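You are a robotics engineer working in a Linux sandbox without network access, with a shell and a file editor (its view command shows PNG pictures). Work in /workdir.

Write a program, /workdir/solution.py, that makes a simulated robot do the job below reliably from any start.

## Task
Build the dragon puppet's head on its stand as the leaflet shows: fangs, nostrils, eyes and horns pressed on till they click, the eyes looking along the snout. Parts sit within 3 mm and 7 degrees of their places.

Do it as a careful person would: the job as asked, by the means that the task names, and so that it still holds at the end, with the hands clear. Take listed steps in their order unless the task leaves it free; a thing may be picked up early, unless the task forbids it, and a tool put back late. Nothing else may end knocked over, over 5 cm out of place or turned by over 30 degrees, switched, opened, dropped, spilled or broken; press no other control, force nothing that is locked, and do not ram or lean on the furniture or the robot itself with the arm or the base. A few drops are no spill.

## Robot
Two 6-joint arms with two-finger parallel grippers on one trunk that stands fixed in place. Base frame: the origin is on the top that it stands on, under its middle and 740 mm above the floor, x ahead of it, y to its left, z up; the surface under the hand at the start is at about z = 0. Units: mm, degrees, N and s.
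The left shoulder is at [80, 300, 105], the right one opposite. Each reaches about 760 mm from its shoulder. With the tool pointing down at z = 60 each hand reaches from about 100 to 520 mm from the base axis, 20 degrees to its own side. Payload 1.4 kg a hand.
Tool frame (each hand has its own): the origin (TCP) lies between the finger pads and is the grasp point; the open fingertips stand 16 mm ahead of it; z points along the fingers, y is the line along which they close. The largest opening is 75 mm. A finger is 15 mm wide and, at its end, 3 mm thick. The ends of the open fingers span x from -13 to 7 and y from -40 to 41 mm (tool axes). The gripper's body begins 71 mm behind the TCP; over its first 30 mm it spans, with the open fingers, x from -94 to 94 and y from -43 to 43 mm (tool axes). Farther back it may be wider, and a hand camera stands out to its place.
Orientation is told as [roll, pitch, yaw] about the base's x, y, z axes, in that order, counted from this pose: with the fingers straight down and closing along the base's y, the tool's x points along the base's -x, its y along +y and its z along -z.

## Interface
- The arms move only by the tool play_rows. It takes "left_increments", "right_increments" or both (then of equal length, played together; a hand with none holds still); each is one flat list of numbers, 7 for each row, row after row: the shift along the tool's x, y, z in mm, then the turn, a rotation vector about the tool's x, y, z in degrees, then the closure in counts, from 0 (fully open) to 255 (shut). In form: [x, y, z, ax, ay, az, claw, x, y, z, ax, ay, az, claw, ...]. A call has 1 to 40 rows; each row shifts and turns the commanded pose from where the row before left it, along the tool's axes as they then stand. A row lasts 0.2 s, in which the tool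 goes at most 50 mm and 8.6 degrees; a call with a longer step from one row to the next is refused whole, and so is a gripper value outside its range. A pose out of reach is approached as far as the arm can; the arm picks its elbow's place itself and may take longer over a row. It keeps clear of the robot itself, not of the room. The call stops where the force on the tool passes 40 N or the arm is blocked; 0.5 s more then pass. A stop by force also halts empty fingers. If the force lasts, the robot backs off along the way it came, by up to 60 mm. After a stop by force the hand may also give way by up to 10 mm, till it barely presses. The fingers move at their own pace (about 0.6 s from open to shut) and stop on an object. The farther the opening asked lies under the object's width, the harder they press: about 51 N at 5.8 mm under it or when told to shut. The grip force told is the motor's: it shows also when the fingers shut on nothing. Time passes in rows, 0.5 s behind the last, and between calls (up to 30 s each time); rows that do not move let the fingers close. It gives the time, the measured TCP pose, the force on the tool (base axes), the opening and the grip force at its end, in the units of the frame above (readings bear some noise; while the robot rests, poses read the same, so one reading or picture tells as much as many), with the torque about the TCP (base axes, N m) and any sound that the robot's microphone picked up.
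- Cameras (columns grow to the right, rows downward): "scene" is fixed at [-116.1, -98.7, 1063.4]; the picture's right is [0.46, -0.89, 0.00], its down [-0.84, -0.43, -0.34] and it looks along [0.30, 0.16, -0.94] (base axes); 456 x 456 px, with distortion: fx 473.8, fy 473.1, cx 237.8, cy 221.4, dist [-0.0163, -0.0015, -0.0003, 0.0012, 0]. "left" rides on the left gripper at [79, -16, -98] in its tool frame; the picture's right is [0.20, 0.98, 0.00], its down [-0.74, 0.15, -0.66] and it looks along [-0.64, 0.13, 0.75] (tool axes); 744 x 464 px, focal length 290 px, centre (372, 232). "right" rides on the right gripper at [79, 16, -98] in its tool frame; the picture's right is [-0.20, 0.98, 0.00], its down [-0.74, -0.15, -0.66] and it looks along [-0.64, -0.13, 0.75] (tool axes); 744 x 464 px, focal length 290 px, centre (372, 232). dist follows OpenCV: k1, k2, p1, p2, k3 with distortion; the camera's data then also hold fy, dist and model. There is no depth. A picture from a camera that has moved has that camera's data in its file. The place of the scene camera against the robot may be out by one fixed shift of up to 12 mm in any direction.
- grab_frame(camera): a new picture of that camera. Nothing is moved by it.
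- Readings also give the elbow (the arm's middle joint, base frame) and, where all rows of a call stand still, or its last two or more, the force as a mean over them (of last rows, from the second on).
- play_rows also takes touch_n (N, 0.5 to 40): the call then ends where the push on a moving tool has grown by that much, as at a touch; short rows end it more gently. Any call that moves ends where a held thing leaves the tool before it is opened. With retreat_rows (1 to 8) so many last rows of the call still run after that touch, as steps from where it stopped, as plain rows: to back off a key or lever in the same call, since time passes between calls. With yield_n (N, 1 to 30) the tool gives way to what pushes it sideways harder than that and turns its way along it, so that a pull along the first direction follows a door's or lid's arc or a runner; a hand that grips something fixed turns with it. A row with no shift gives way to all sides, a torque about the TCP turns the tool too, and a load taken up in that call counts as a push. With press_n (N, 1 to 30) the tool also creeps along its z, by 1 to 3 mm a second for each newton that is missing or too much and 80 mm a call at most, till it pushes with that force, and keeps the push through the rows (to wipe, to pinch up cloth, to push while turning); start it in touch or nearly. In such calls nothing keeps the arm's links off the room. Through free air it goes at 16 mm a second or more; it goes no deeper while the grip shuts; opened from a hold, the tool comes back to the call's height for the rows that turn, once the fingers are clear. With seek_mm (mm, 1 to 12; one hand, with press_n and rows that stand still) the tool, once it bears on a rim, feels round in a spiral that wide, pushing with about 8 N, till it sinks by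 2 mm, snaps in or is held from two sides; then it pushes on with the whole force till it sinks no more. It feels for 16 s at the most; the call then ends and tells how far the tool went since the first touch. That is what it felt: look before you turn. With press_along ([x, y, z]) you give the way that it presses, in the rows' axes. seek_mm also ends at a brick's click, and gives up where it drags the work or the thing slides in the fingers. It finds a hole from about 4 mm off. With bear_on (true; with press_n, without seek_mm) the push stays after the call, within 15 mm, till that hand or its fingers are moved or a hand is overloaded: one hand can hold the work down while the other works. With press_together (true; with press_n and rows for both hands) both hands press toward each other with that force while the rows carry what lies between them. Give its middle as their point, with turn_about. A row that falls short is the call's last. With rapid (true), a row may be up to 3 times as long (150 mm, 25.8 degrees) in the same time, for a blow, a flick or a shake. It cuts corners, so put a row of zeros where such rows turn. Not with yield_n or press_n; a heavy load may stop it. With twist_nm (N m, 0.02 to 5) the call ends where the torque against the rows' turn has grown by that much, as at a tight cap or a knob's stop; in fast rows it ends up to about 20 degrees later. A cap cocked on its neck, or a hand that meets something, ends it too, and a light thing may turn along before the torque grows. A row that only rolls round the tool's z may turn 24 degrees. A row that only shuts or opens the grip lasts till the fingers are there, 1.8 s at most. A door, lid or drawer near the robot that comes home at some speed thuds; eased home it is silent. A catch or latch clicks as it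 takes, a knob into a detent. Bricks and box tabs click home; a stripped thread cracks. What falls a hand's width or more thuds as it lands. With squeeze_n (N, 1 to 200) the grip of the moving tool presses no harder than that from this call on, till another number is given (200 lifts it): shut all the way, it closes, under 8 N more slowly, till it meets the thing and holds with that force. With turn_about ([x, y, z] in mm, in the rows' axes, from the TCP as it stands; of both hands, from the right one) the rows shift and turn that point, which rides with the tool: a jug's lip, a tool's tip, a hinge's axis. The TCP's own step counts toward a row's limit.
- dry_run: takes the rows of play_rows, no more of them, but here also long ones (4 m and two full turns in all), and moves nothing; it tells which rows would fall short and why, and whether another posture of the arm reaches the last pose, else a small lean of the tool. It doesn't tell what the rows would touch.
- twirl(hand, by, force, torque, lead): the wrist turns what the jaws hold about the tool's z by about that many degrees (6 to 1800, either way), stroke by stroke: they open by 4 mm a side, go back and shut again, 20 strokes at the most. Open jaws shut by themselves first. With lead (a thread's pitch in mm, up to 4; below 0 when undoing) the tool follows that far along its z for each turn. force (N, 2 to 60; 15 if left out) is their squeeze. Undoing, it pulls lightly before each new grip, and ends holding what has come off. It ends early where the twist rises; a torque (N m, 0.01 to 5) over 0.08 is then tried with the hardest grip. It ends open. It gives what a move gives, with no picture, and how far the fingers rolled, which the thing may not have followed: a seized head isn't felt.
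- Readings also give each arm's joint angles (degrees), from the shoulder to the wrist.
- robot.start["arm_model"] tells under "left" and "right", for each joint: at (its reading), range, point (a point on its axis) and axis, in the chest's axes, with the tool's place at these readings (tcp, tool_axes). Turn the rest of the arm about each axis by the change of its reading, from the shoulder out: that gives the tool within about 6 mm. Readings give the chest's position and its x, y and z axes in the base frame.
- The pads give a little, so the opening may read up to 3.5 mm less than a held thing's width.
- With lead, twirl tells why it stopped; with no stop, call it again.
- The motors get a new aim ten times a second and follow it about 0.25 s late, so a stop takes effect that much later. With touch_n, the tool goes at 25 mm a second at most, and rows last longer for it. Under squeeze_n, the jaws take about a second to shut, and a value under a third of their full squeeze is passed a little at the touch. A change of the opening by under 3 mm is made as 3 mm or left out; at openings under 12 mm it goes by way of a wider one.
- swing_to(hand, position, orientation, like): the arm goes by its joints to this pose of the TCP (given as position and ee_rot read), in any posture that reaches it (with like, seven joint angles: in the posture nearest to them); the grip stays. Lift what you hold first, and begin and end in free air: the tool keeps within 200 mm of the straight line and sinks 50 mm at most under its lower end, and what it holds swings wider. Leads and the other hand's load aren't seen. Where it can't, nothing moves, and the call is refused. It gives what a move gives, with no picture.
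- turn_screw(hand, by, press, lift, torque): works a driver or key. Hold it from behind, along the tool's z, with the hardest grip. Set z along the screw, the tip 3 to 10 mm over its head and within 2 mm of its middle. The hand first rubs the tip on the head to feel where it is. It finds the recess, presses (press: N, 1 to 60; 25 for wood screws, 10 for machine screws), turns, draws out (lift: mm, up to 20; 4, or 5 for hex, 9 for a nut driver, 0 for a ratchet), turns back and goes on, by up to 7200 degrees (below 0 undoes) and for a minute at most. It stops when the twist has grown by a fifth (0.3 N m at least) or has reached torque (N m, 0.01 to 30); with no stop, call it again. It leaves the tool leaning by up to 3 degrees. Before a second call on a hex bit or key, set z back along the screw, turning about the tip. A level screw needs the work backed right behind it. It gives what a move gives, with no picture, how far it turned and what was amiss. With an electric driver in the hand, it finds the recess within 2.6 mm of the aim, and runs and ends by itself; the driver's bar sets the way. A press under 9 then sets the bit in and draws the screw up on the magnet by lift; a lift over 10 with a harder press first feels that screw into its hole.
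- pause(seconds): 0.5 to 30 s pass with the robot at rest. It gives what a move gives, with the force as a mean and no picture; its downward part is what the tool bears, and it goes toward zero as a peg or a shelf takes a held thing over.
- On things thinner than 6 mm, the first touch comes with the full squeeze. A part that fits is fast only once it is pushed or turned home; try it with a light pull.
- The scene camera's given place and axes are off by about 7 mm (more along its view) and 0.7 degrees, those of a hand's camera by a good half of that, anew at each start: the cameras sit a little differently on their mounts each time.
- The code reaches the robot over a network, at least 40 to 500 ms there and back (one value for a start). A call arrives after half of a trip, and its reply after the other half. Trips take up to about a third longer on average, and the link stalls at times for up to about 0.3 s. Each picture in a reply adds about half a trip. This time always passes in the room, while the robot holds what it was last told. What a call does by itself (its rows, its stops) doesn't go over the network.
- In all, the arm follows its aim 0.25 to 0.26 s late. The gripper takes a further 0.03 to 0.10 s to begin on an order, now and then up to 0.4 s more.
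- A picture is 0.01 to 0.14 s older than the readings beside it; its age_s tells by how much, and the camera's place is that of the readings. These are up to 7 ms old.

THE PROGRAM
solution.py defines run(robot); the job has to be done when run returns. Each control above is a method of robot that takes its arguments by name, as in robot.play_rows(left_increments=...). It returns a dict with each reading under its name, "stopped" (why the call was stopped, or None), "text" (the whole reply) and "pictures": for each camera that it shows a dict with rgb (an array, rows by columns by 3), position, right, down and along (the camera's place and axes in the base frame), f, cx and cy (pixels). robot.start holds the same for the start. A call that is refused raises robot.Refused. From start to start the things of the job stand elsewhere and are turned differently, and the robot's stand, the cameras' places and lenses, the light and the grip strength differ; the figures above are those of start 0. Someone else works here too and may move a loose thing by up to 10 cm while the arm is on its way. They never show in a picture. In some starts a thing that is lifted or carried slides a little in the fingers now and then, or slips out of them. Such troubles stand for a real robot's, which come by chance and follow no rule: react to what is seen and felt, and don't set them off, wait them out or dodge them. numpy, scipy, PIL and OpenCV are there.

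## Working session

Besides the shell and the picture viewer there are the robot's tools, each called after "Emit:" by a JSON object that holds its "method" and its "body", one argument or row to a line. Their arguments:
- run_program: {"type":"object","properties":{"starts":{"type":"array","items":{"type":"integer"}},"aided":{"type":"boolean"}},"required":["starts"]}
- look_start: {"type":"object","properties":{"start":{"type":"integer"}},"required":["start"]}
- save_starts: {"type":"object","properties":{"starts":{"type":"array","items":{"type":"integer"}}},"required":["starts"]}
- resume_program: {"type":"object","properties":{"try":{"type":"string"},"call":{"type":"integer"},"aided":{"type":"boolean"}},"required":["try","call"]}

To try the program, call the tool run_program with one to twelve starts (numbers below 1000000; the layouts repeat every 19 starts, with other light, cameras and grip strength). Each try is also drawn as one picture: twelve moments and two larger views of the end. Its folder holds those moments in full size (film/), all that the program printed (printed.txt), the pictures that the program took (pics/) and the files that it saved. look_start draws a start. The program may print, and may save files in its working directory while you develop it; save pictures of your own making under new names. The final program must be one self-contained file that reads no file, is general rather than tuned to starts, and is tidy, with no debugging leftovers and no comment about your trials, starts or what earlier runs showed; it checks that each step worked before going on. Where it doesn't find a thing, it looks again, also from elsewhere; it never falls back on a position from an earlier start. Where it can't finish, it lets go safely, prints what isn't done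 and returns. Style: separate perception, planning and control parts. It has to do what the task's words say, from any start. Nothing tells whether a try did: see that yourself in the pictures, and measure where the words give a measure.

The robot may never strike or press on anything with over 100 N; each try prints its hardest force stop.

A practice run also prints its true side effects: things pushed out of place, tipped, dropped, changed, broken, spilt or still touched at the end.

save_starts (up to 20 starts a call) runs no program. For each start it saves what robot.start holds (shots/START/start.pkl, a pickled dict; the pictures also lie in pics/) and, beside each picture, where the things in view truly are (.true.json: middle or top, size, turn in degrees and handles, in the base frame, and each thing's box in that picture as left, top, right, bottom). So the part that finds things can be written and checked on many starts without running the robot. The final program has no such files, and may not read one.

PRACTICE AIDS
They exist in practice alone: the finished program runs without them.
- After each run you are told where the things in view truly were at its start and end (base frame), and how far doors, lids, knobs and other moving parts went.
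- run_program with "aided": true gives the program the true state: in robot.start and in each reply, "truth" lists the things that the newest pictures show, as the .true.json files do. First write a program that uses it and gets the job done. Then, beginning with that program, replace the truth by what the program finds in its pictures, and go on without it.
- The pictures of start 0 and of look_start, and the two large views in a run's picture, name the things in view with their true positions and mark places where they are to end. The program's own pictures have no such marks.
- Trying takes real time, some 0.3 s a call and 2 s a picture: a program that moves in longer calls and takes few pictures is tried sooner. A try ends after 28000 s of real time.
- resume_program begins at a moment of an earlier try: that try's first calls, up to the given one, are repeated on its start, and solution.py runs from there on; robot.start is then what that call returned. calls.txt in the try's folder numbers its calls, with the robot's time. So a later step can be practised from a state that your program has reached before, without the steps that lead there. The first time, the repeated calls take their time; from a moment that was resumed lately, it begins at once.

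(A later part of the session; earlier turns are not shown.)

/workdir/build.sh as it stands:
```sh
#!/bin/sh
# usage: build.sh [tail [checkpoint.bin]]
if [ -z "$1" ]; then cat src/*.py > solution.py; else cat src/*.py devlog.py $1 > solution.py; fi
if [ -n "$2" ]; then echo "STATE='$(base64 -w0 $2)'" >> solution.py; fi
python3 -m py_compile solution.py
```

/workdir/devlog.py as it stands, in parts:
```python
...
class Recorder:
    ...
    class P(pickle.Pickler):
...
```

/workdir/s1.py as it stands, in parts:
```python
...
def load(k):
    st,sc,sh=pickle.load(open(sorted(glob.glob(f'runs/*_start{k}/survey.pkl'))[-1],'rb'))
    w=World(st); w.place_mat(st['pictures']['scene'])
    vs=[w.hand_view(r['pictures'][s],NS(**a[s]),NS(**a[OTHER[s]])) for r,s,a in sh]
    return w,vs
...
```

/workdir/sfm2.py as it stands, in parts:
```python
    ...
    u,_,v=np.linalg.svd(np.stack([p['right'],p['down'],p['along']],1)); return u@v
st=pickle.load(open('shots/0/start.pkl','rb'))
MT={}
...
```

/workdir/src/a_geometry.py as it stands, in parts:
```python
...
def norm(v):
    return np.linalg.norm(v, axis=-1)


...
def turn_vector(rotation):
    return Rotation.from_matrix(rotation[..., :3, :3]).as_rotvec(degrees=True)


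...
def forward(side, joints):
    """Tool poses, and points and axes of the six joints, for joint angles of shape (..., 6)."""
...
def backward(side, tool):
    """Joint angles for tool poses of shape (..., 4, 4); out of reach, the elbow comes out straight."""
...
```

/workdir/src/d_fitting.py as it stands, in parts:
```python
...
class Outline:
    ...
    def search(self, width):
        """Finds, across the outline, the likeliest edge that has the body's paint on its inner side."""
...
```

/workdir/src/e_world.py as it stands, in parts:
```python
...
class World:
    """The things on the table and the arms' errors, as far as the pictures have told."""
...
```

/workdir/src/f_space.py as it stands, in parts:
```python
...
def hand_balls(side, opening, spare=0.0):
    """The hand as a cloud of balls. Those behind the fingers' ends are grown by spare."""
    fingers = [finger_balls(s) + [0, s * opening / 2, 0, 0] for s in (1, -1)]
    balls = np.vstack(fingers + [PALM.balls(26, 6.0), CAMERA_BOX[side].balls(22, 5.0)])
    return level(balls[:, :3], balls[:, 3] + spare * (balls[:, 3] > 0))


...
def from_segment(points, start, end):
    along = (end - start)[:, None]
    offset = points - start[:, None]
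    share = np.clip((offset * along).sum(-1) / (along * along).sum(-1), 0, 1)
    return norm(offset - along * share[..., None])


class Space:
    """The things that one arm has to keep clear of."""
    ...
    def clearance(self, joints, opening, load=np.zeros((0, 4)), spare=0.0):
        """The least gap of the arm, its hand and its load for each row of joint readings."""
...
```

```bash
cd /workdir && cat src/h_control.py src/i_job.py devlog.py tail_b.py rp.py sub.py p1.py ov.py dv.py
```

```text
# ======================================================================
# Control
# ======================================================================

STICTION = np.array([0.07, 0.13, 0.13, 0.1, 0.1, 0.1])


class Rig:
    """The robot, with the newest readings of both arms and all that it has heard."""

    def __init__(self, robot):
        self.robot, self.sounds = robot, []
        self.arms = {side: Arm(self, side, robot.start) for side in SIDES}

    def call(self, control, **arguments):
        try:
            reply = getattr(self.robot, control)(**arguments)
        except self.robot.Refused as refusal:
            raise Trouble(f"{control} was refused: {refusal}") from refusal
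        for arm in self.arms.values():
            arm.read(reply)
        self.sounds += [reply["heard"]] if reply.get("heard") else []
        return reply

    def picture(self, camera):
        return self.robot.grab_frame(camera=camera)["pictures"][camera]


class Friction:
    """How far each joint stays behind its aim: by a droop and, against the way that it moves, by stiction."""

    def __init__(self):
        self.state = np.c_[np.zeros(6), STICTION]
        self.covariance = np.tile(np.diag([0.6, 0.04]) ** 2, (6, 1, 1))

    def lag(self, ways):
        return self.state[:, 0] + ways * self.state[:, 1]

    def doubt(self, spread):
        self.covariance += np.diag([spread, 0.01]) ** 2

    def learn(self, ways, lags):
        rows = np.c_[np.abs(ways), ways]
        spread = (self.covariance * rows[:, None]).sum(-1)
        gain = spread / ((rows * spread).sum(1) + (STICTION * 0.8) ** 2)[:, None]
        self.state += gain * (lags - self.lag(ways))[:, None]
        self.state[:, 1] = np.clip(self.state[:, 1], 0.02, 0.8)
        self.covariance -= gain[:, :, None] * spread[:, None]


def ways_of(steps, least):
    return np.sign(steps) * (np.abs(steps) > least)


class Arm:
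    """One arm, driven by its joint angles. aim is where the motors were last told to go."""

    def __init__(self, rig, side, start):
        self.rig, self.side = rig, side
        self.joints = backward(side, read_pose(start, side))
        self.aim, self.turned_at = self.joints.copy(), self.joints.copy()
        self.headings, self.claw, self.friction = np.zeros(6), 0.0, Friction()
        self.read(start)

    def read(self, reply):
        self.opening, self.force = reply[self.side + "_opening"], np.array(reply[self.side + "_contact_force"])
        self.joints = backward(self.side, read_pose(reply, self.side))
        step = self.joints - self.turned_at
        moved = np.abs(step) > 0.07
        self.headings = np.where(moved, np.clip(self.headings + step / 0.12, -1, 1), self.headings)
        self.turned_at = np.where(moved, self.joints, self.turned_at)

    def play(self, aims, rest=0, **options):
        """Sends one row for each aim, then rows at rest. A stop leaves the aim about where the arm is, and is Trouble."""
        aims = np.clip(np.vstack([aims] + [aims[-1]] * rest), JOINT_LOW - [0, 0, 8, 0, 6, 0], JOINT_HIGH + [0, 0, 0, 0, 6, 0])
        for first in range(0, len(aims), 40):
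            tools = forward(self.side, np.vstack([self.aim, aims[first:first + 40]]))[0]
            steps = np.linalg.inv(tools[:-1]) @ tools[1:]
            rows = np.c_[steps[:, :3, 3], turn_vector(steps), np.full(len(steps), self.claw)]
            reply = self.rig.call("play_rows", **{self.side + "_increments": rows.ravel().tolist()}, **options)
            self.aim = aims[first:first + 40][-1]
            if reply["stopped"] or "out of reach" in reply["text"]:
                self.aim = self.joints.copy()
                raise Trouble(f"the {self.side} arm was stopped: {reply['stopped'] or 'out of reach'}")

    def paced(self, start, end, step, easing=0.0):
        """Aims from start to end, at most step (mm) apart and closer near the ends."""
        fine = between(start, end, 2.0)
        tools = forward(self.side, fine)[0]
        relative = np.linalg.inv(tools[:-1]) @ tools[1:]
        length = np.max([norm(relative[:, :3, 3]), norm(turn_vector(relative)) * 5.5,
                         stretch(fine[:-1], fine[1:]) * 0.6], 0) + 1e-9
        along = np.cumsum(length) - length / 2
        pace = np.minimum(step, 4 + easing * np.minimum(along, along[-1] - along)) if easing else step
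        clock = np.r_[0, np.cumsum(length / pace)]
        shares = np.interp(np.linspace(0, clock[-1], math.ceil(clock[-1]) + 1)[1:], clock, np.linspace(0, 1, len(fine)))
        return start + (end - start) * shares[:, None]

    def follow(self, path, step=42.0):
        """Goes along the corners of a path of the joints and comes to rest."""
        ways = ways_of(np.diff(path, axis=0), 0.4)
        corners = [self.aim] + [joints + self.friction.lag(way) for joints, way in zip(path[1:], ways)]
        self.play(np.vstack([self.paced(a, b, step, 0.7) for a, b in zip(corners, corners[1:])]), rest=2)
        self.headings = np.where(ways[-1] != 0, ways[-1], self.headings)
        self.friction.doubt(0.3)
        self.friction.learn(ways[-1], self.aim - self.joints)

    def glide(self, path, free=True):
        """Goes through closely spaced postures, making up for friction. Only in free air does it learn about that."""
        ways, anchor, aims = np.zeros(6), self.joints, []
        for joints in path:
            moving = np.abs(joints - anchor) > 0.03
            ways, anchor = np.where(moving, np.sign(joints - anchor), ways), np.where(moving, joints, anchor)
            aims.append(joints + self.friction.lag(ways))
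        way = stretch(self.joints, path[-1])
        self.play(np.array(aims), rest=3)
        if free:
            self.friction.doubt(0.04 + 0.002 * way)
            self.friction.learn(ways, self.aim - self.joints)

    def settle(self, joints, within, tries=4):
        """Corrects till the tool is within so many mm of where these joints put it."""
        for _ in range(tries):
            now, goal = forward(self.side, np.array([self.joints, joints]))[0]
            if norm((goal - now)[:3, 3] * [1, 1, 0.5]) < within and gap(now, goal)[1] < 0.3 + within:
                break
            self.glide(between(self.joints, joints, 3.0)[1:])

    def push(self, joints, beyond):
        """Aims beyond a posture, so that the soft joints push."""
        self.play(self.paced(self.aim, joints + beyond + self.friction.lag(np.tanh(beyond / 0.3)), 4.0), rest=2)

    def grip(self, opening, **options):
        self.claw = float(np.clip(255 * (1 - opening / FULL_OPENING), 0, 255))
        self.play(self.aim[None], rest=2, **options)


# ======================================================================
# The job
# ======================================================================

class Builder:
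    """Puts the head together, step by step."""

    def __init__(self, robot):
        self.rig, self.world = Rig(robot), World(robot.start)
        self.arms = self.rig.arms

    def other(self, arm):
        return self.arms[OTHER[arm.side]]

    def space(self, arm, without=()):
        return self.world.space(arm.side, self.other(arm), without)

    def look(self, arm):
        return self.world.hand_view(self.rig.picture(arm.side), arm, self.other(arm))

    def travel(self, arm, goal, room=ROOMY):
        held = self.world.held[arm.side]
        load = load_balls(SHAPES[held.kind], held.in_hand()) if held else np.zeros((0, 4))
        arm.follow(find_path(self.space(arm), arm.joints, goal, arm.opening, load, room))

    def line(self, arm, corners, step):
        """Postures that take the tool in straight lines through some poses."""
        tool = self.world.tool(arm)
        corners = [tool.pose()] + corners
        return tool.readings_for(np.array([
            blend(a, b, share) for a, b in zip(corners, corners[1:])
            for share in np.linspace(0, 1, int(max(gap(a, b)[0], 3 * gap(a, b)[1]) / step) + 2)[1:]]))

    def glide(self, arm, corners, within=None, step=3.0):
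        path = self.line(arm, corners, step)
        arm.glide(path, free=within is not None)
        if within:
            arm.settle(path[-1], within)

    def tour(self, stops, room):
        """Takes a picture at each of the postures, one arm after the other."""
        views = []
        for side, arm in self.arms.items():
            left = [joints for whose, joints in stops if whose == side]
            if left:
                self.park(self.other(arm), room)
            while left:
                goal = left.pop(int(np.argmin(stretch(np.array(left), arm.joints))))
                self.travel(arm, goal, room)
                views.append(self.look(arm))
        return views

    def park(self, arm, room=ROOMY):
        """Folds an arm up, turned as far outward as there is room for."""
        options = np.array([[-heading, -15.0, 70.0, 70.0, 90.0, 0.0] for heading in range(70, -1, -10)])
        if stretch(options, arm.joints).min() > 20:
            self.travel(arm, options[np.argmax(self.space(arm).clearance(options, FULL_OPENING) > 30)], room)

    def survey(self):
        world = self.world
        world.place_mat(self.rig.robot.start["pictures"]["scene"])
        for arm in self.arms.values():
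            self.park(arm, 22)
        cells = world.cells(-250, 190, -540, 541, 35).reshape(-1, 3)
        stops = covering_views({side: self.space(arm) for side, arm in self.arms.items()}, cells, (230, 330), 4, 22, 26)
        world.take_in(self.tour(stops, 22))

    def inspect(self, arm, body):
        """Looks at a loose part from near by. Gives the part as found anew, and the views."""
        world = self.world
        self.park(self.other(arm))
        postures = telling_views(self.space(arm), arm.opening, body, [], world.things(), 3)
        views = self.tour([(arm.side, joints) for joints in postures], ROOMY)
        body.frame = loose_body(body.kind, body.pose(), 8.0, 4.0).frame
        world.fit(views, [body], (12, 8, 5, 3, 2))
        return body, views

    def pick(self, body, carry, views):
        world, arm, grip = self.world, self.arms[carry.side], carry.grip
        body.frame = loose_body(body.kind, carry.start, 5.0, 3.0).frame

        def tool_at(back):
            return shifted(body.pose(), max(world.settling(body), -0.5) * Z) @ grip.tools @ pose(None, -back * Z)

        self.park(self.other(arm))
        arm.grip(grip.openings)
        backs = STANDOFF + np.arange(0, 50, 8)
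        postures = world.errors[arm.side].joints_for(np.array([tool_at(back) for back in backs]))
        best = np.argmax(np.where(reachable(postures, 1), np.minimum(self.space(arm).clearance(postures, arm.opening), 7), -9))
        self.travel(arm, postures[best])
        for stages, within in (((backs[best], 12), 1.0), ((12, 0), 0.5), ((0,), 0.4)):
            views = views + [self.look(arm)]
            world.fit(views, [body])
            if len(stages) > 1 or gap(world.tool(arm).pose(), tool_at(0))[0] > 0.7:
                self.glide(arm, [tool_at(back) for back in stages], within)
        in_hand = inverse(world.tool(arm).pose()) @ body.pose()
        arm.grip(0)
        if not -4.5 < arm.opening - grip.widths < 2.0 or arm.opening < 1.0:
            raise Trouble(f"the {body.kind} is not in the grip")
        world.loose.remove(body)
        world.held[arm.side] = Held(body.kind, in_hand, grip)
        self.glide(arm, [shifted(world.tool(arm).pose(), 22 * Z)])
        arm.friction.doubt(0.5)

    def let_go(self, arm):
        """Opens the fingers and draws them back."""
        world, held = self.world, self.world.held[arm.side]
        arm.grip(held.grip.openings)
        world.held[arm.side] = None
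        arm.friction.doubt(0.5)
        self.glide(arm, [world.tool(arm).pose() @ pose(None, -STANDOFF * Z)])

    def set_down(self, arm, goal):
        """Puts the held part on the mat."""
        world, held = self.world, self.world.held[arm.side]

        def tool_at(height):
            return shifted(goal, height * Z) @ inverse(held.in_hand())

        self.travel(arm, world.errors[arm.side].joints_for(tool_at(20)))
        world.fit([self.look(arm)], [])
        self.glide(arm, [tool_at(5)], 1.0)
        self.glide(arm, [tool_at(-2.5)], step=1.5)
        body = loose_body(held.kind, fallen(held.kind, world.tool(arm).pose() @ held.in_hand()))
        self.let_go(arm)
        world.loose.append(body)
        return body

    def tool_for(self, arm, seat, goal, height):
        """The tool's pose that has the held part so high over its goal, which is told in the axes of its base."""
        return self.world.base(seat).pose() @ goal @ pose(None, height * Z) @ inverse(self.world.held[arm.side].in_hand())

    def offset(self, arm, seat, goal):
        """The held part's pose as told from its goal."""
        world = self.world
        return inverse(world.base(seat).pose() @ goal) @ world.tool(arm).pose() @ world.held[arm.side].in_hand()

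    def align(self, arm, seat, goal):
        """Brings the held part just over its seat, watched by both hands' cameras."""
        world, observer, base = self.world, self.other(arm), self.world.base(seat)
        height = seat.depth + HOVER
        self.travel(arm, world.errors[arm.side].joints_for(self.tool_for(arm, seat, goal, height + 8)))
        views = [self.look(arm)]
        world.fit(views, [base], (9, 6, 4, 2.5))
        part = views[0].loads[0]
        for joints in telling_views(self.space(observer), observer.opening, part, [base],
                                    world.things() + world.arm_and_load(arm)[:-1] + [part], 1, views, 28):
            self.travel(observer, joints)
        views.append(self.look(observer))
        world.fit(views, [base], (9, 6, 4, 2.5))
        for _ in range(4):
            self.glide(arm, [self.tool_for(arm, seat, goal, height)], 0.45)
            views = views[-4:] + [self.look(arm), self.look(observer)]
            world.fit(views, [base], (4, 2.5, 2))
            off = self.offset(arm, seat, goal)
            if norm(off[:2, 3]) < 0.7 and norm(turn_vector(off)) < 1.0:
                break
        return views


def run(robot):
    Builder(robot).survey()


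import pickle,io,base64,zlib,os,traceback
np.set_printoptions(suppress=True,linewidth=190,precision=2)
class Recorder:
    def __init__(s,robot,n=0): s._r=robot; s.start=robot.start; s.Refused=robot.Refused; s.log=[]; s.n=n
    def __getattr__(s,name):
        f=getattr(s._r,name)
        def g(**k):
            d=f(**k); s.n+=1; s.log.append((name,k,{a:(b if a!='pictures' else {c:{x:y for x,y in p.items() if x!='rgb'} for c,p in b.items()}) for a,b in d.items()})); return d
        return g
def _named():
    d={k:v for k,v in globals().items() if isinstance(v,(type,Shape))}
    d.update({'S'+k:v for k,v in SHAPES.items()}); d.update({f'T{k}':v for k,v in enumerate(SEATS)}); return d
def dump_state(b,extra=None):
    ids={id(v):k for k,v in _named().items()}; ids[id(b.rig.robot)]='robot'
    class P(pickle.Pickler):
        def persistent_id(s,o): return ids.get(id(o))
    f=io.BytesIO(); P(f).dump((b,extra,b.rig.robot.n,RANDOM.bit_generator.state)); return zlib.compress(f.getvalue())
def load_state(data,robot):
    d=_named(); d['robot']=robot
    class U(pickle.Unpickler):
        def persistent_load(s,k): return d[k]
    b,extra,n,rs=U(io.BytesIO(zlib.decompress(data))).load(); robot.n=n; RANDOM.bit_generator.state=rs; return b,extra
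def checkpoint(b,name,extra=None): open(f'ck_{b.rig.robot.n}_{name}.bin','wb').write(dump_state(b,extra))
def overlay(view,found,centre,r,s,text=''):
    im=(255*(np.clip(view.image,0,255)/255.)**.7).astype(np.uint8)[:,:,::-1]
    c=np.clip(np.round(centre),r,view.size-r).astype(int); im=cv2.resize(im[c[1]-r:c[1]+r,c[0]-r:c[0]+r],(s,s),interpolation=cv2.INTER_CUBIC); k=s/(2*r)
    for o in found:
        if o.view is not view: continue
        px=view.project(apply(o.body.pose(),o.local))[0]
        for u,t,a in zip(px,o.trust,o.agreeing()):
            cv2.circle(im,tuple(np.round(((u-c+r+.5)*k-.5)*4).astype(int)),3,(0,255,0) if a else (0,255,255) if t>0 else (0,0,255),-1,cv2.LINE_AA,2)
    im=np.ascontiguousarray(im[::-1,::-1]); cv2.putText(im,text,(3,12),0,.42,(255,255,255),1,cv2.LINE_AA); return im
def say(b,*a): print(f'[{b.rig.robot.n}]',*a)
def instrument(b):
    fit=World.fit
    def f(w,views,bodies,*a,**k):
        found=fit(w,views,bodies,*a,**k); n=b.rig.robot.n
        for i,v in enumerate(views):
            if getattr(v,'shown',0): continue
            v.shown=1; t=(v.loads+bodies)[0]; px,d=v.project(t.centre()); r=int(np.clip(v.focal/max(d,30)*(t.shape.radius*1.1+14),40,230))
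            ag=' '.join(f'{o.body.kind[:3]}{agreement([o])*100:.0f}' for o in found if o.view is v)
            cv2.imwrite(f'ov_{n:04d}_{i}.jpg',overlay(v,found,px,r,330,f'{n} {v.tool.errors.side[0]} {ag}'))
        return found
    World.fit=f
def begin(robot):
    r=Recorder(robot)
    if 'STATE' in globals(): b,extra=load_state(base64.b64decode(STATE),r)
    else: b,extra=Builder(r),None
    instrument(b); return b,extra
def guarded(f):
    def run(robot):
        b,extra=begin(robot); t=time.process_time()
        try: f(b,extra)
        except Exception: print(traceback.format_exc()[-900:]); print(b.rig.robot.log[-1][2]['text'][:600] if b.rig.robot.log else '')
        finally:
            checkpoint(b,'end'); pickle.dump(b.rig.robot.log,open('log.pkl','wb')); print('cpu',round(time.process_time()-t),'calls',b.rig.robot.n)
    return run
def fetch(b,seat,body=None):
    w=b.world; body=body or next(x for x in w.loose if x.kind==seat.kind)
    c=CarryPlanner(w,body,seat).plan(); arm=b.arms[c.side]
    body,views=b.inspect(arm,body); say(b,seat.kind,'at',body.centre(),'settle',round(w.settling(body),1))
    c=CarryPlanner(w,body,seat).plan(); arm=b.arms[c.side]; say(b,c.side,c.kind,round(c.cost,1),'lean',round(angle_between((c.start@c.grip.tools)[:3,2],-Z)),round(angle_between((c.goal@c.grip.tools)[:3,2],-Z)))
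    goal=inverse(w.base(seat).pose())@c.goal
    b.pick(body,c,views); say(b,'picked',arm.opening)
    if c.kind=='mat': return fetch(b,seat,b.set_down(arm,c.goal))
    return arm,c,goal
def show(b,arm,seat,goal,tag):
    o=b.offset(arm,seat,goal); say(b,tag,o[:3,3].round(1),turn_vector(o).round(1),'F',arm.force,b.rig.sounds or ''); b.rig.sounds.clear()
def watch(b,arm,seat,goal):
    ft=b.world.fit
    def fit(*a,**k):
        o=b.offset(arm,seat,goal); r=ft(*a,**k); p=b.offset(arm,seat,goal); say(b,'  fit',o[:3,3].round(1),'->',p[:3,3].round(1),turn_vector(p).round(1)); return r
    b.world.fit=fit
def unwatch(b): del b.world.fit
def place(b,arm,seat,goal):
    w=b.world; views=b.align(arm,seat,goal); show(b,arm,seat,goal,'aligned'); checkpoint(b,'aligned',(arm.side,goal))
    for h in (-2,):
        b.glide(arm,[b.tool_for(arm,seat,goal,h)],step=2); show(b,arm,seat,goal,round(h,1))
    w.fit([b.look(arm),b.look(b.other(arm))],[w.base(seat)]); show(b,arm,seat,goal,'seen'); checkpoint(b,'down',(arm.side,goal))
def done(b,arm,seat,goal):
    w=b.world; b.let_go(arm); w.built.append(Body(seat.kind,SHAPES[seat.kind],Frame(goal,Unknown([1]*3+[1]*3),SHAPES[seat.kind].centre,w.base(seat).frame)))
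    w.fit([b.look(arm),b.look(b.other(arm))],[w.built[-1],w.base(seat)]); say(b,'built',w.built[-1].frame.error.value); checkpoint(b,'built')

def press(b,arm,seat,goal,forces=(7,13,19,25,30)):
    w=b.world; tool=w.tool(arm); P=tool.pose()@w.held[arm.side].in_hand(); way=-(w.base(seat).pose()@goal)[:3,2]
    q=arm.joints.copy(); unitaim=pushing_aims(tool.chain(),P[:3,3],way); print('per N',unitaim,'q',q)
    for f in forces:
        arm.push(q,unitaim*f); heard=bool(b.rig.sounds); show(b,arm,seat,goal,f'push {f}')
        if heard: break
    arm.push(arm.joints.copy(),unitaim*0); show(b,arm,seat,goal,'relaxed')
    w.fit([b.look(arm),b.look(b.other(arm))],[w.base(seat)]); show(b,arm,seat,goal,'seen'); print('inhand',w.held[arm.side].error.value)

def through(b,seats):
    for seat in seats:
        arm,c,goal=fetch(b,seat); checkpoint(b,'picked',(arm.side,goal)); place(b,arm,seat,goal)
        z=b.offset(arm,seat,goal)[2,3]
        if z>seat.depth-2: return
        if seat.clicks: press(b,arm,seat,goal)
        elif z>1: press(b,arm,seat,goal,(5,10,15))
        if b.offset(arm,seat,goal)[2,3]>3: return
        done(b,arm,seat,goal)
@guarded
def run(b,extra):
    through(b,SEATS[3:])
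"offline replay of a logged try"
from dv import *
exec(compile(open('devlog.py').read(),'devlog.py','exec'))
class Replay:
    class Refused(Exception): pass
    def __init__(s,run):
        s.dir=sorted(glob.glob(f'runs/{run}*'))[-1]; s.log=pickle.load(open(s.dir+'/log.pkl','rb')); s.n=0
        s.end=max(int(f.split('ck_')[1].split('_')[0]) for f in glob.glob(s.dir+'/ck_*')); s.first=s.end-len(s.log)
        s.pics=sorted(glob.glob(s.dir+'/pics/*.png')); grabs=[i for i,l in enumerate(s.log) if l[0]=='grab_frame']
        s.pic=dict(zip(grabs,s.pics[len(s.pics)-len(grabs):]))
    def reply(s,i):
        d=dict(s.log[i][2])
        if i in s.pic: d['pictures']={c:dict(p,rgb=cv2.imread(s.pic[i])[:,:,::-1]) for c,p in d['pictures'].items()}
        return d
    def __getattr__(s,name):
        def g(**k):
            i=s.n-s.first
            if i>=len(s.log) or s.log[i][0]!=name: raise EOFError(f'replay diverged at {s.n}')
            s.n+=1; return s.reply(i)
        return g
def resume(run,ck):
    r=Replay(run); f=ck if '/' in str(ck) else glob.glob(f'{r.dir}/ck_{ck}_*')[0]; return load_state(open(f,'rb').read(),r)
def sub(f,a,b,c=1):
    f='src/'+f if '/' not in f and f[1]=='_' else f
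    s=open(f).read(); assert a in s,(f,a[:60]); open(f,'w').write(s.replace(a,b) if c==0 else s.replace(a,b,c))
def cut(f,a,b,new):
    "replace from start marker a up to (not including) marker b"
    f='src/'+f if '/' not in f and f[1]=='_' else f
    s=open(f).read(); i=s.index(a); j=s.index(b,i+1) if b else len(s); open(f,'w').write(s[:i]+new+s[j:])
from dv import *
def world(k):
    w=World(pickle.load(open(f'shots/{k%19}/start.pkl','rb'))); w.place_mat(pickle.load(open(f'shots/{k%19}/start.pkl','rb'))['pictures']['scene']); d=pickle.load(open(f'tmp/w{k}.pkl','rb'))
    for s,e in w.errors.items():
        for u,v in zip(e.unknowns,d['err'][s]): u.value=v
    w.mat.frame.nominal=d['mat']; w.unexplored=[]
    w.landmarks+=[loose_body(kd,p@pose(turn(180*Z)) if kd=='stand' and p[1,0]<0 else p) for kd,p in d['land']]; w.loose=[loose_body(kd,p) for kd,p in d['loose']]
    w.blocks=[fixed('block',Shape([Hull(p)]),f) for p,f in d['blocks']]
    return w
if __name__=='__main__':
  for k in map(int,sys.argv[1:]):
    w=world(k); print('layout',k,end=': '); T=time.time()
    for seat in SEATS:
        b=next((b for b in w.loose if b.kind==seat.kind),None)
        print(seat.kind,end='')
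        for _ in range(3):
            if b is None: break
            t=time.time()
            try: c=CarryPlanner(w,b,seat).plan()
            except Trouble: print(' NONE',end=''); break
            print(f" {c.side[0]}{'' if c.kind=='seat' else '~'}{c.cost:.1f}[{angle_between((c.start@c.grip.tools)[:3,2],-Z):.0f},{angle_between((c.goal@c.grip.tools)[:3,2],-Z):.0f}]",end='')
            if c.kind=='seat': break
            up=min((u for u,_ in RESTS[b.kind]),key=lambda u:abs(angle_between(u,Z)-angle_between(c.goal[:3,2],Z)))
            cr=np.cross(c.goal[:3,2],Z); b.frame=Frame(askew(b.kind,c.goal,unit(cr)*(angle_between(c.goal[:3,2],Z)-angle_between(up,Z))) if b.kind in TURNED else c.goal)
        print(end='; ')
        if b: w.loose.remove(b)
        w.built.append(fixed(seat.kind,SHAPES[seat.kind],w.seat_pose(seat)))
    print(f'{time.time()-T:.0f}s')
import sys,glob,cv2
from mont import mont
d=sorted(glob.glob(f'runs/{sys.argv[1]}*'))[-1] if '/' not in sys.argv[1] else sys.argv[1]
lo,hi=(int(sys.argv[2]),int(sys.argv[3])) if len(sys.argv)>3 else (0,99999)
fs=[f for f in sorted(glob.glob(d+'/ov_*.jpg')) if lo<=int(f.split('ov_')[1][:4])<=hi]
n=int(sys.argv[4]) if len(sys.argv)>4 else 12
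fs=fs[-n:]; print(len(fs)); mont([cv2.imread(f) for f in fs],min(4,len(fs)))
import glob,pickle,sys,types
for f in sorted(glob.glob('src/*.py')): exec(compile(open(f).read(),f,'exec'))
from mont import *
np.set_printoptions(suppress=True,linewidth=190,precision=2)
NS=types.SimpleNamespace
def draw(view,found,s=2,crop=None):
    im=(255*(np.clip(view.image,0,255)/255.)**.7).astype(np.uint8)[:,:,::-1]; im=cv2.resize(im,None,fx=s,fy=s,interpolation=cv2.INTER_CUBIC)
    for o in found:
        if o.view is not view: continue
        px=view.project(apply(o.body.pose(),o.local))[0]
        for u,t,a in zip(px,o.trust,o.agreeing()):
            cv2.circle(im,tuple(np.round((u+.5)*s*4-2).astype(int)),4 if s<3 else 5,(0,255,0) if a else (0,255,255) if t>0 else (0,0,255),-1,cv2.LINE_AA,2)
    if crop is not None:
        c,r=crop; im=cv2.getRectSubPix(im,(2*r*s,2*r*s),tuple(float(x) for x in (np.array(c)+.5)*s))
    return np.ascontiguousarray(im[::-1,::-1])
```

```bash
cd /workdir && ls runs/019_start0 | head -50 && ls runs/019_start0/film && cat runs/019_start0/printed.txt | head -60; ls tmp | head -80
```

```text
calls.txt
ck_263_picked.bin
ck_279_aligned.bin
ck_282_down.bin
ck_294_built.bin
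ck_301_end.bin
film
film.png
log.pkl
ov_0224_0.jpg
ov_0224_1.jpg
ov_0224_2.jpg
ov_0227_3.jpg
ov_0230_4.jpg
ov_0236_5.jpg
ov_0241_0.jpg
ov_0251_0.jpg
ov_0251_1.jpg
ov_0251_2.jpg
ov_0254_3.jpg
ov_0256_4.jpg
ov_0261_5.jpg
ov_0265_0.jpg
ov_0268_1.jpg
ov_0275_2.jpg
ov_0275_3.jpg
ov_0279_4.jpg
ov_0279_5.jpg
ov_0282_0.jpg
ov_0282_1.jpg
ov_0290_0.jpg
ov_0290_1.jpg
ov_0294_0.jpg
ov_0294_1.jpg
pics
printed.txt
solution.py
00_330s.png
01_350s.png
02_400s.png
03_425s.png
04_448s.png
05_473s.png
06_529s.png
07_557s.png
08_589s.png
09_621s.png
10_689s.png
11_706s.png
[224] fang at [289.49 346.09  14.75] settle 0.3
[224] left mat 5.6 lean 17 46
[239] picked 10.4
[251] fang at [323.05 475.19  17.85] settle 0.2
[251] left seat 2.2 lean 1 0
[263] picked 10.8
[279] aligned [0.4 0.2 8.3] [-0.1  0.1  0.2] F [-0.3 -0.2 -0.4] 
[280] -2 [0.  0.4 1.2] [-0.1  0.2  0.1] F [ 1.7 -0.4  3.7] 
[282] seen [0.4 0.1 1.3] [0.1 0.2 0.2] F [ 1.7 -0.4  3.7] 
per N [ 0.    0.22  0.15 -0.28  0.08 -0.  ] q [18.87 25.26 78.74 73.7  90.26 13.95]
[283] push 7 [-0.1 -0.4  0. ] [-0.2  0.3  0.5] F [-0.7  0.1  5.7] 
[284] push 13 [-1.5 -1.5 -2.8] [-0.6  0.4  0.4] F [-0.7  1.2 10.1] 
[285] push 19 [-2.3 -2.  -4.7] [-0.9  0.4  0.2] F [ 0.1  0.2 13.7] 
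[286] push 25 [-2.7 -2.5 -6.7] [-1.   0.3 -0. ] F [-0.4  1.  19.2] 
[287] push 30 [-3.6 -2.7 -8.6] [-1.2  0.  -0.1] F [-0.4  2.  22.9] 
[288] relaxed [-3.  -2.5 -3.5] [-1.1  0.3 -0.1] F [ 0.4 -0.8  4.8] 
[290] seen [-2.5 -0.7 -2.4] [-2.7 -5.4 -2. ] F [ 0.4 -0.8  4.8] 
inhand [ 0.17  4.5  -0.   -0.71  0.35 -0.6 ]
[294] built [-0.5   0.   -0.03  0.61 -0.17  1.22]
 ~~~~~~~~~^^^^^^^^^^
  File "solution.py", line 2167, in inspect
    views = self.tour([(arm.side, joints) for joints in postures], ROOMY)
  File "solution.py", line 2143, in tour
    self.travel(arm, goal, room)
    ~~~~~~~~~~~^^^^^^^^^^^^^^^^^
  File "solution.py", line 2118, in travel
    arm.follow(find_path(self.space(arm), arm.joints, goal, arm.opening, load, room))
    ~~~~~~~~~~^^^^^^^^^^^^^^^^^^^^^^^^^^^^^^^^^^^^^^^^^^^^^^^^^^^^^^^^^^^^^^^^^^^^^^^
  File "solution.py", line 2060, in follow
    self.play(np.vstack([self.paced(a, b, step, 0.7) for a, b in zip(corners, corners[1:])]), rest=2)
    ~~~~~~~~~^^^^^^^^^^^^^^^^^^^^^^^^^^^^^^^^^^^^^^^^^^^^^^^^^^^^^^^^^^^^^^^^^^^^^^^^^^^^^^^^^^^^^^^^
  File "solution.py", line 2041, in play
    raise Trouble(f"the {self.side} arm was stopped: {reply['stopped'] or 'out of reach'}")
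<run_path>.Trouble: the left arm was stopped: out of reach

t: 705.8
left_position: [235.9, 344.8, 76.0]
left_ee_rot: [20.9, -49.6, -44.8]
left_contact_force: [0.8, 0.8, 4.2]
left_moment: [0.08, 0.49, 0.04]
left_opening: 25.9
left_gripper_force: 0.1
left_joint angles: [-43.1, -54.6, 0.0, 155.0, 47.3, 45.7, -64.7]
left_elbow: [-82.0, 167.1, 258.0]
left hand out of reach, approached as far as the arm can: row 27 (row 27: the arm would meet the robot's body; short by 4.0 mm and 1.0 degrees)
right_position: [160.1, -573.7, 376.6]
right_ee_rot: [0.1, -55.4, -69.9]
right_contact_force: [0.1, 0.4, 0.5]
right_moment: [0.01, 0.0, 0.03]
right_opening: 75.1
right
cpu 5 calls 301
P.pkl
a.png
b.png
ba.pkl
cal.pkl
free.pkl
g.ok
m.png
match.pkl
o1
o2
small.pkl
tints.pkl
w0.pkl
w1.pkl
w10.pkl
w13.pkl
w16.pkl
w17.pkl
w2.pkl
w3.pkl
w5.pkl
w7.pkl
w8.pkl
w9.pkl
```

View /workdir/runs/019_start0/film.png

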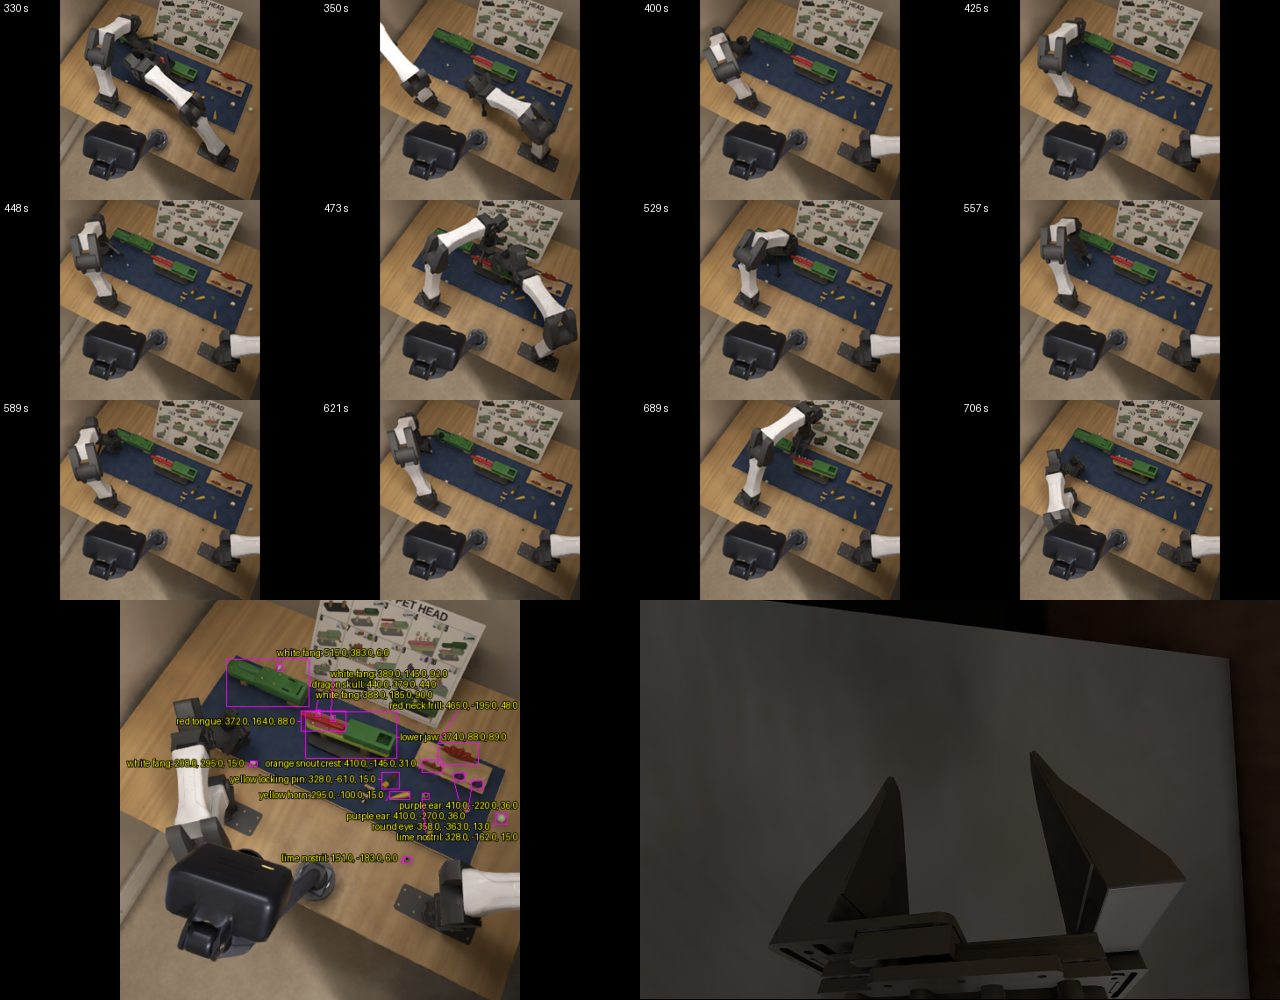

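```bash
cd /workdir && cat > tail_x.py <<'EOF'
@guarded
def run(b,extra):
    arm=b.arms['left']; out=[]
    rng=np.random.default_rng(1)
    while len(out)<260:
        g=rng.uniform([-100,-88,24,-88,10,-118],[100,90,175,88,170,118])
        if len(out)%2: g[0]=rng.uniform(20,100); 
        qs=arm.joints+(g-arm.joints)*np.linspace(0,1,41)[:,None]
        T=forward('left',qs)[0]
        if T[:,2,3].min()<10: continue
        if np.abs(backward('left',T)-qs).max()>1: continue
        steps=np.linalg.inv(T[:-1])@T[1:]
        rows=np.c_[steps[:,:3,3],turn_vector(steps),np.zeros(40)]
        try: r=b.rig.robot.dry_run(left_increments=rows.ravel().tolist())
        except b.rig.robot.Refused as e: continue
        out.append((qs,r['text']))
    pickle.dump(out,open('dry.pkl','wb'))
    for q,t in out[:6]: print(q[-1],t[:200])
EOF
./build.sh tail_x.py
```

```text
(no output)
```

Emit:
{"method": "resume_program", "body": {
  "try": "019_start0",
  "call": 1
}}

```text
start 0: the program crashed; ended at 5 s after 0 calls; force stops 0; side effects: none; picture: runs/020_start0/film.png
truly, at the start (base frame, mm): lower jaw middle [345.0, 372.0, 28.0], turned -90.0 degrees; red tongue middle [198.0, 429.0, 14.0], turned -120.0 degrees; dragon skull middle [440.0, 379.0, 44.0], turned -90.0 degrees; yellow locking pin middle [328.0, -61.0, 15.0], turned -108.0 degrees; orange snout crest middle [410.0, -145.0, 31.0], turned -90.0 degrees; red neck frill middle [465.0, -195.0, 48.0], turned -90.0 degrees; purple ear middle [410.0, -220.0, 36.0], turned -90.0 degrees; purple ear middle [410.0, -270.0, 36.0], turned -90.0 degrees; white fang middle [298.0, 338.0, 15.0], turned -34.0 degrees; white fang middle [217.0, 43.0, 15.0], turned 46.0 degrees; white fang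 middle [208.0, 295.0, 15.0], turned -4.0 degrees; lime nostril middle [151.0, -183.0, 6.0], turned 71.0 degrees; round eye middle [358.0, -363.0, 13.0], turned 84.0 degrees; yellow horn middle [295.0, -100.0, 15.0], turned 65.0 degrees; lime nostril middle [328.0, -162.0, 15.0], turned 37.0 degrees; round eye middle [338.0, -268.0, 22.0], turned -21.0 degrees
truly, at the end (base frame, mm): lower jaw middle [345.0, 372.0, 28.0], turned -90.0 degrees; red tongue middle [198.0, 429.0, 14.0], turned -120.0 degrees; dragon skull middle [440.0, 379.0, 44.0], turned -90.0 degrees; yellow locking pin middle [328.0, -61.0, 15.0], turned -108.0 degrees; orange snout crest middle [410.0, -145.0, 31.0], turned -90.0 degrees; red neck frill middle [465.0, -195.0, 48.0], turned -90.0 degrees; purple ear middle [410.0, -220.0, 36.0], turned -90.0 degrees; purple ear middle [410.0, -270.0, 36.0], turned -90.0 degrees; white fang middle [298.0, 338.0, 15.0], turned -34.0 degrees; white fang middle [515.0, 383.0, 6.0], turned -98.0 degrees; white fang middle [217.0, 43.0, 15.0], turned 46.0 degrees; white fang middle [208.0, 295.0, 15.0], turned -4.0 degrees; lime nostril middle [151.0, -183.0, 6.0], turned 71.0 degrees; round eye middle [358.0, -363.0, 13.0], turned 84.0 degrees; yellow horn middle [295.0, -100.0, 15.0], turned 65.0 degrees; lime nostril middle [328.0, -162.0, 15.0], turned 37.0 degrees
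Traceback (most recent call last):
  File "solution.py", line 2310, in run
    b,extra=begin(robot); t=time.process_time()
            ~~~~~^^^^^^^
  File "solution.py", line 2306, in begin
    else: b,extra=Builder(r),None
                  ~~~~~~~^^^
  File "solution.py", line 2103, in __init__
    self.rig, self.world = Rig(robot), World(robot.start)
                                       ~~~~~^^^^^^^^^^^^^
  File "solution.py", line 1306, in __init__
    self.errors = {side: ArmErrors(side, inverse(read_pose(start, side)) @ camera_pose(start["pictures"][side]))
                                                                                       ~~~~~~~~~~~~~~~~~^^^^^^
KeyError: 'left'
```

```bash
cd /workdir && ./build.sh tail_x.py runs/012_start0/ck_49_survey.bin && head -3 runs/012_start0/calls.txt
```

```text
1 5.1 s play_rows
2 10.7 s play_rows
3 14.2 s play_rows
```

Emit:
{"method": "resume_program", "body": {
  "try": "012_start0",
  "call": 49
}}

```text
start 0: the program ran to its end; ended at 175 s after 260 calls; force stops 0; side effects: none; picture: runs/021_start0/film.png
truly, at the start (base frame, mm): lower jaw middle [345.0, 372.0, 28.0], turned -90.0 degrees; red tongue middle [198.0, 429.0, 14.0], turned -120.0 degrees; dragon skull middle [440.0, 379.0, 44.0], turned -90.0 degrees; yellow locking pin middle [328.0, -61.0, 15.0], turned -108.0 degrees; orange snout crest middle [410.0, -145.0, 31.0], turned -90.0 degrees; red neck frill middle [465.0, -195.0, 48.0], turned -90.0 degrees; purple ear middle [410.0, -220.0, 36.0], turned -90.0 degrees; purple ear middle [410.0, -270.0, 36.0], turned -90.0 degrees; white fang middle [298.0, 338.0, 15.0], turned -34.0 degrees; white fang middle [217.0, 43.0, 15.0], turned 46.0 degrees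; white fang middle [208.0, 295.0, 15.0], turned -4.0 degrees; lime nostril middle [151.0, -183.0, 6.0], turned 71.0 degrees; round eye middle [358.0, -363.0, 13.0], turned 84.0 degrees; yellow horn middle [295.0, -100.0, 15.0], turned 65.0 degrees; lime nostril middle [328.0, -162.0, 15.0], turned 37.0 degrees; round eye middle [338.0, -268.0, 22.0], turned -21.0 degrees
truly, at the end (base frame, mm): lower jaw middle [345.0, 372.0, 28.0], turned -90.0 degrees; red tongue middle [198.0, 429.0, 14.0], turned -120.0 degrees; dragon skull middle [440.0, 379.0, 44.0], turned -90.0 degrees; yellow locking pin middle [328.0, -61.0, 15.0], turned -108.0 degrees; orange snout crest middle [410.0, -145.0, 31.0], turned -90.0 degrees; red neck frill middle [465.0, -195.0, 48.0], turned -90.0 degrees; purple ear middle [410.0, -220.0, 36.0], turned -90.0 degrees; purple ear middle [410.0, -270.0, 36.0], turned -90.0 degrees; white fang middle [298.0, 338.0, 15.0], turned -34.0 degrees; white fang middle [515.0, 383.0, 6.0], turned -98.0 degrees; white fang middle [217.0, 43.0, 15.0], turned 46.0 degrees; white fang middle [208.0, 295.0, 15.0], turned -4.0 degrees; lime nostril middle [151.0, -183.0, 6.0], turned 71.0 degrees; round eye middle [358.0, -363.0, 13.0], turned 84.0 degrees; yellow horn middle [295.0, -100.0, 15.0], turned 65.0 degrees; lime nostril middle [328.0, -162.0, 15.0], turned 37.0 degrees
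[ 65.54 -15.16 106.99 -83.15 130.56   9.  ] every row is in reach
[ 36.28  52.34  69.78  -8.18  31.45 -22.87] every row is in reach
[-47.54  45.56  66.34  -2.61 166.92 108.95] every row is in reach
[ 29.27   8.34  65.81 -59.73 165.19   3.79] every row is in reach
[ 24.7   50.25 116.56  73.44  16.33   6.75] every row is in reach
[ 82.97   2.94 137.71 -61.97 141.14  43.26] every row is in reach
cpu 1 calls 309
```

```bash
cd /workdir && cat > x3.py <<'EOF'
from dv import *
import re,collections
out=pickle.load(open('runs/021_start0/dry.pkl','rb'))
c=collections.Counter(re.sub(r'[\d.]+','',t)[:150] for q,t in out); 
for k,v in c.most_common(8): print(v,k)
st=pickle.load(open('shots/0/start.pkl','rb')); w=World(st); e=w.errors['left']
sp=Space(e,w.furniture[1:]+[w.pedestals['right']])
n=0
for qs,t in out:
    m=re.search(r"row (\d+): the arm would meet the robot's body",t)
    if m:
        i=int(m.group(1)); q=qs[i]; T,P,A=forward('left',q)
        n+=1
        if n<40: print(q.round(0),'clr %.0f'%sp.clearance(q,75)[0],'elbow',P[2].round(),'wr',P[3].round(),'hand',P[4].round(),'tcp',T[:3,3].round())
EOF
python3 x3.py
```

```text
220 every row is in reach
4 left hand would fall short: row , , , , , , , , , , ,  (row : the arm would meet the robot's body; short by  mm and  degrees; no clear posture reaches
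3 left hand would fall short: row , , , ,  (row : the arm would meet the other arm; short by  mm and  degrees; no clear posture reaches the last pose fr
3 left hand would fall short: row ,  (row : the arm would meet the robot's body; short by  mm and  degrees; no clear posture reaches the last pose from 
2 left hand would fall short: row , , , , , , , , , , , , , ,  (row : the arm would meet the robot's body; short by  mm and  degrees; no clear posture r
2 left hand would fall short: row , ,  (row : the arm would meet the other arm; short by  mm and  degrees; no clear posture reaches the last pose from h
2 left hand would fall short: row  (row : the arm would meet the other arm; short by  mm and  degrees; no clear posture reaches the last pose from here)
2 left hand would fall short: row , , , , ,  (row : the arm would meet the other arm; short by  mm and  degrees; no clear posture reaches the last pose 
[-20. -10. 134.  76. 121.  26.] clr -0 elbow [ 35. 291. 365.] wr [258. 371. 279.] hand [234. 362. 209.] tcp [126. 397.  80.]
[  93.   30.  127.  -56.   16. -100.] clr -55 elbow [ 52. 148. 333.] wr [ 44.  -2. 130.] hand [ 41. -75. 116.] tcp [-112. -153.  106.]
[ 24.  49. 131.  73. 140.  15.] clr -11 elbow [260. 210. 278.] wr [315. 185.  33.] hand [250. 214.  12.] tcp [189. 374.  19.]
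[ 92.  -9. 133. -10.  55.  35.] clr -54 elbow [ 61. 320. 366.] wr [ 54.  83. 279.] hand [ 52.  16. 250.] tcp [-65. -79. 167.]
[ 30. -44. 139.  80. 115.  66.] clr -16 elbow [-81. 382. 295.] wr [134. 256. 334.] hand [140. 253. 260.] tcp [156. 285.  92.]
[  6.  10. 158.  68. 158.  91.] clr -44 elbow [126. 293. 365.] wr [235. 283. 137.] hand [174. 289.  96.] tcp [102. 434.  38.]
[-14.  29. 134.  73. 122. -10.] clr -5 elbow [204. 336. 336.] wr [329. 368. 119.] hand [270. 353.  78.] tcp [113. 411.  38.]
[ 36.  37. 126.  80.  73.  -5.] clr 7 elbow [204. 195. 316.] wr [310. 119. 100.] hand [256. 158.  66.] tcp [ 99. 217.  32.]
[ 81.  -1. 129.  65.  29.  -7.] clr -42 elbow [ 62. 286. 369.] wr [ 97.  57. 268.] hand [ 94.  73. 196.] tcp [-56. 111. 122.]
[ 44.  20. 134.  67. 106.   4.] clr -11 elbow [139. 225. 354.] wr [257. 112. 162.] hand [223. 145. 105.] tcp [155. 271.  10.]
[86. 10. 58. 73. 23. 82.] clr -53 elbow [ 65. 235. 365.] wr [ 80.  31. 513.] hand [ 83. -15. 456.] tcp [-86. -38. 434.]
[-80. -12. 135.  86.  92. -93.] clr -10 elbow [ 53. 264. 363.] wr [ 97. 499. 282.] hand [ 90. 464. 217.] tcp [ 27. 397.  71.]
[94. -3. 62. 76. 62. 14.] clr -52 elbow [ 60. 296. 369.] wr [ 48. 119. 547.] hand [ 45.  66. 495.] tcp [-46.   1. 365.]
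[ 45.   8. 168. -56.  18.  30.] clr 14 elbow [ 99. 261. 367.] wr [156. 205. 127.] hand [201. 160.  91.] tcp [90. 37. 43.]
[ 19.   3. 134.  67.  47. -33.] clr -13 elbow [ 92. 289. 369.] wr [293. 220. 232.] hand [265. 230. 164.] tcp [151. 169.  51.]
[ 12.  31. 130.  78.  73.  31.] clr 7 elbow [211. 269. 332.] wr [346. 241. 121.] hand [284. 254.  82.] tcp [123. 215.  35.]
[ 53. -19. 132.  70.  32. -39.] clr -5 elbow [ 21. 351. 355.] wr [172. 153. 313.] hand [169. 157. 239.] tcp [ 45. 113. 129.]
[-82.   8. 126.  76. 107. -17.] clr 8 elbow [ 68. 356. 366.] wr [ 98. 572. 239.] hand [ 93. 535. 174.] tcp [ 16. 431.  61.]
[ 63. -10. 138.  79. 123. -17.] clr -2 elbow [ 48. 324. 365.] wr [151. 118. 261.] hand [136. 148. 195.] tcp [183. 281.  96.]
[-54. -47. 142.  81. 123. -34.] clr -18 elbow [-42. 158. 283.] wr [103. 360. 324.] hand [107. 365. 251.] tcp [  1. 408. 122.]
[ -1.  36. 141.  80. 127. -76.] clr -7 elbow [235. 302. 319.] wr [308. 303.  78.] hand [236. 302.  61.] tcp [127. 435.  46.]
[-74. -54. 140.  62. 130.  31.] clr -12 elbow [  8. 114. 260.] wr [ 73. 345. 338.] hand [ 83. 383. 276.] tcp [  8. 449. 136.]
[ 52. -49. 135.  82.  92.  77.] clr -9 elbow [-51. 440. 278.] wr [ 98. 252. 356.] hand [108. 240. 284.] tcp [ 94. 197. 118.]
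[ 61.  18. 150.  41.  31.  24.] clr 19 elbow [110. 211. 356.] wr [164. 114. 129.] hand [147. 145.  64.] tcp [-19. 131.  21.]
```

```bash
cd /workdir && cat > x3.py <<'EOF'
from dv import *
import re
out=pickle.load(open('runs/021_start0/dry.pkl','rb'))
def terms(q,op=75):
    T,P,A=forward('left',np.atleast_2d(q)); b=hand_balls('left',op); C=b[:,:3]@T[:,:3,:3].transpose(0,2,1)+T[:,None,:3,3]
    base,sh,el,wr,hd,_=np.moveaxis(P,1,0)
    links=np.stack([sh+(el-sh)*k for k in np.linspace(.4,1,5)]+[el+(wr-el)*k for k in np.linspace(.15,1,7)]+[(wr+hd)/2]+[hd+k*A[:,4] for k in (-35,0,35)],1)
    return np.c_[from_segment(C,base-105*Z,base+10*Z).min(1),from_segment(C,sh,el).min(1),from_segment(C,el,el+.75*(wr-el)).min(1),norm(C[...,:2]).min(1),norm(links[...,:2]).min(1)]
print('019',terms([-43.1,-54.6,155,47.3,45.7,-64.7],26))
ok=[]
for qs,t in out:
    m=re.search(r"row (\d+): the arm would meet",t)
    i=int(m.group(1)) if m else 41
    ok.append(terms(qs[:i]))
    if m and 'body' in t.split(';')[0]: print(terms(qs[i-1])[0].round(),terms(qs[i])[0].round())
ok=np.vstack(ok); print(np.sort(ok,0)[[0,3,10,30]].round())
EOF
python3 x3.py
```

```text
019 [[ 89.57  73.45 109.55 344.3  185.94]]
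[ 69.  36.  91. 298. 292.] [ 62.  29.  90. 290. 293.]
[353. 278. 111.  49.  67.] [348. 273. 110.  44.  44.]
[ 84.  43.  87. 294. 305.] [ 78.  36.  86. 289. 300.]
[249. 232. 138.  13.  74.] [246. 229. 138.   4.  52.]
[ 55.  48.  92. 182. 295.] [ 47.  40.  92. 179. 289.]
[  7.  53.  86. 286. 313.] [  6.  50.  86. 290. 312.]
[ 87.  46.  95. 366. 343.] [ 77.  41.  95. 357. 343.]
[ 71.  48.  92. 200. 287.] [ 57.  42.  92. 186. 278.]
[119.  74.  89.   6. 124.] [116.  70.  89.  15. 107.]
[ 78.  42. 105. 230. 270.] [ 70.  34. 106. 223. 259.]
[403. 225.  82.   4. 103.] [405. 225.  81.   4.  82.]
[ 64.  46.  89. 364. 269.] [ 55.  37.  88. 356. 269.]
[306. 157.  93.   7.  76.] [307. 156.  93.   2.  60.]
[113. 120. 110.  86. 264.] [102. 114. 108.  67. 255.]
[ 68.  42.  96. 204. 305.] [ 60.  34.  96. 189. 303.]
[ 73.  78.  93. 228. 318.] [ 64.  68.  93. 212. 314.]
[ 68.  49.  90. 102. 243.] [ 61.  43.  90.  92. 230.]
[115.  61.  95. 389. 339.] [101.  56.  95. 383. 341.]
[ 70.  46.  89. 196. 204.] [ 63.  44.  88. 189. 191.]
[ 49.  44.  86. 298. 164.] [ 44.  38.  85. 297. 163.]
[ 50.  46.  87. 329. 335.] [ 41.  34.  86. 326. 333.]
[ 45.  35. 101. 332. 117.] [ 39.  27. 101. 330. 114.]
[ 63.  54.  91. 137. 256.] [ 54.  44.  91. 139. 249.]
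[104.  81. 109.  74. 215.] [ 95.  77. 109.  74. 200.]
[[ 7. 35. 60.  1. 21.]
 [37. 42. 67.  3. 39.]
 [51. 46. 72.  6. 64.]
 [70. 54. 77. 20. 90.]]
```

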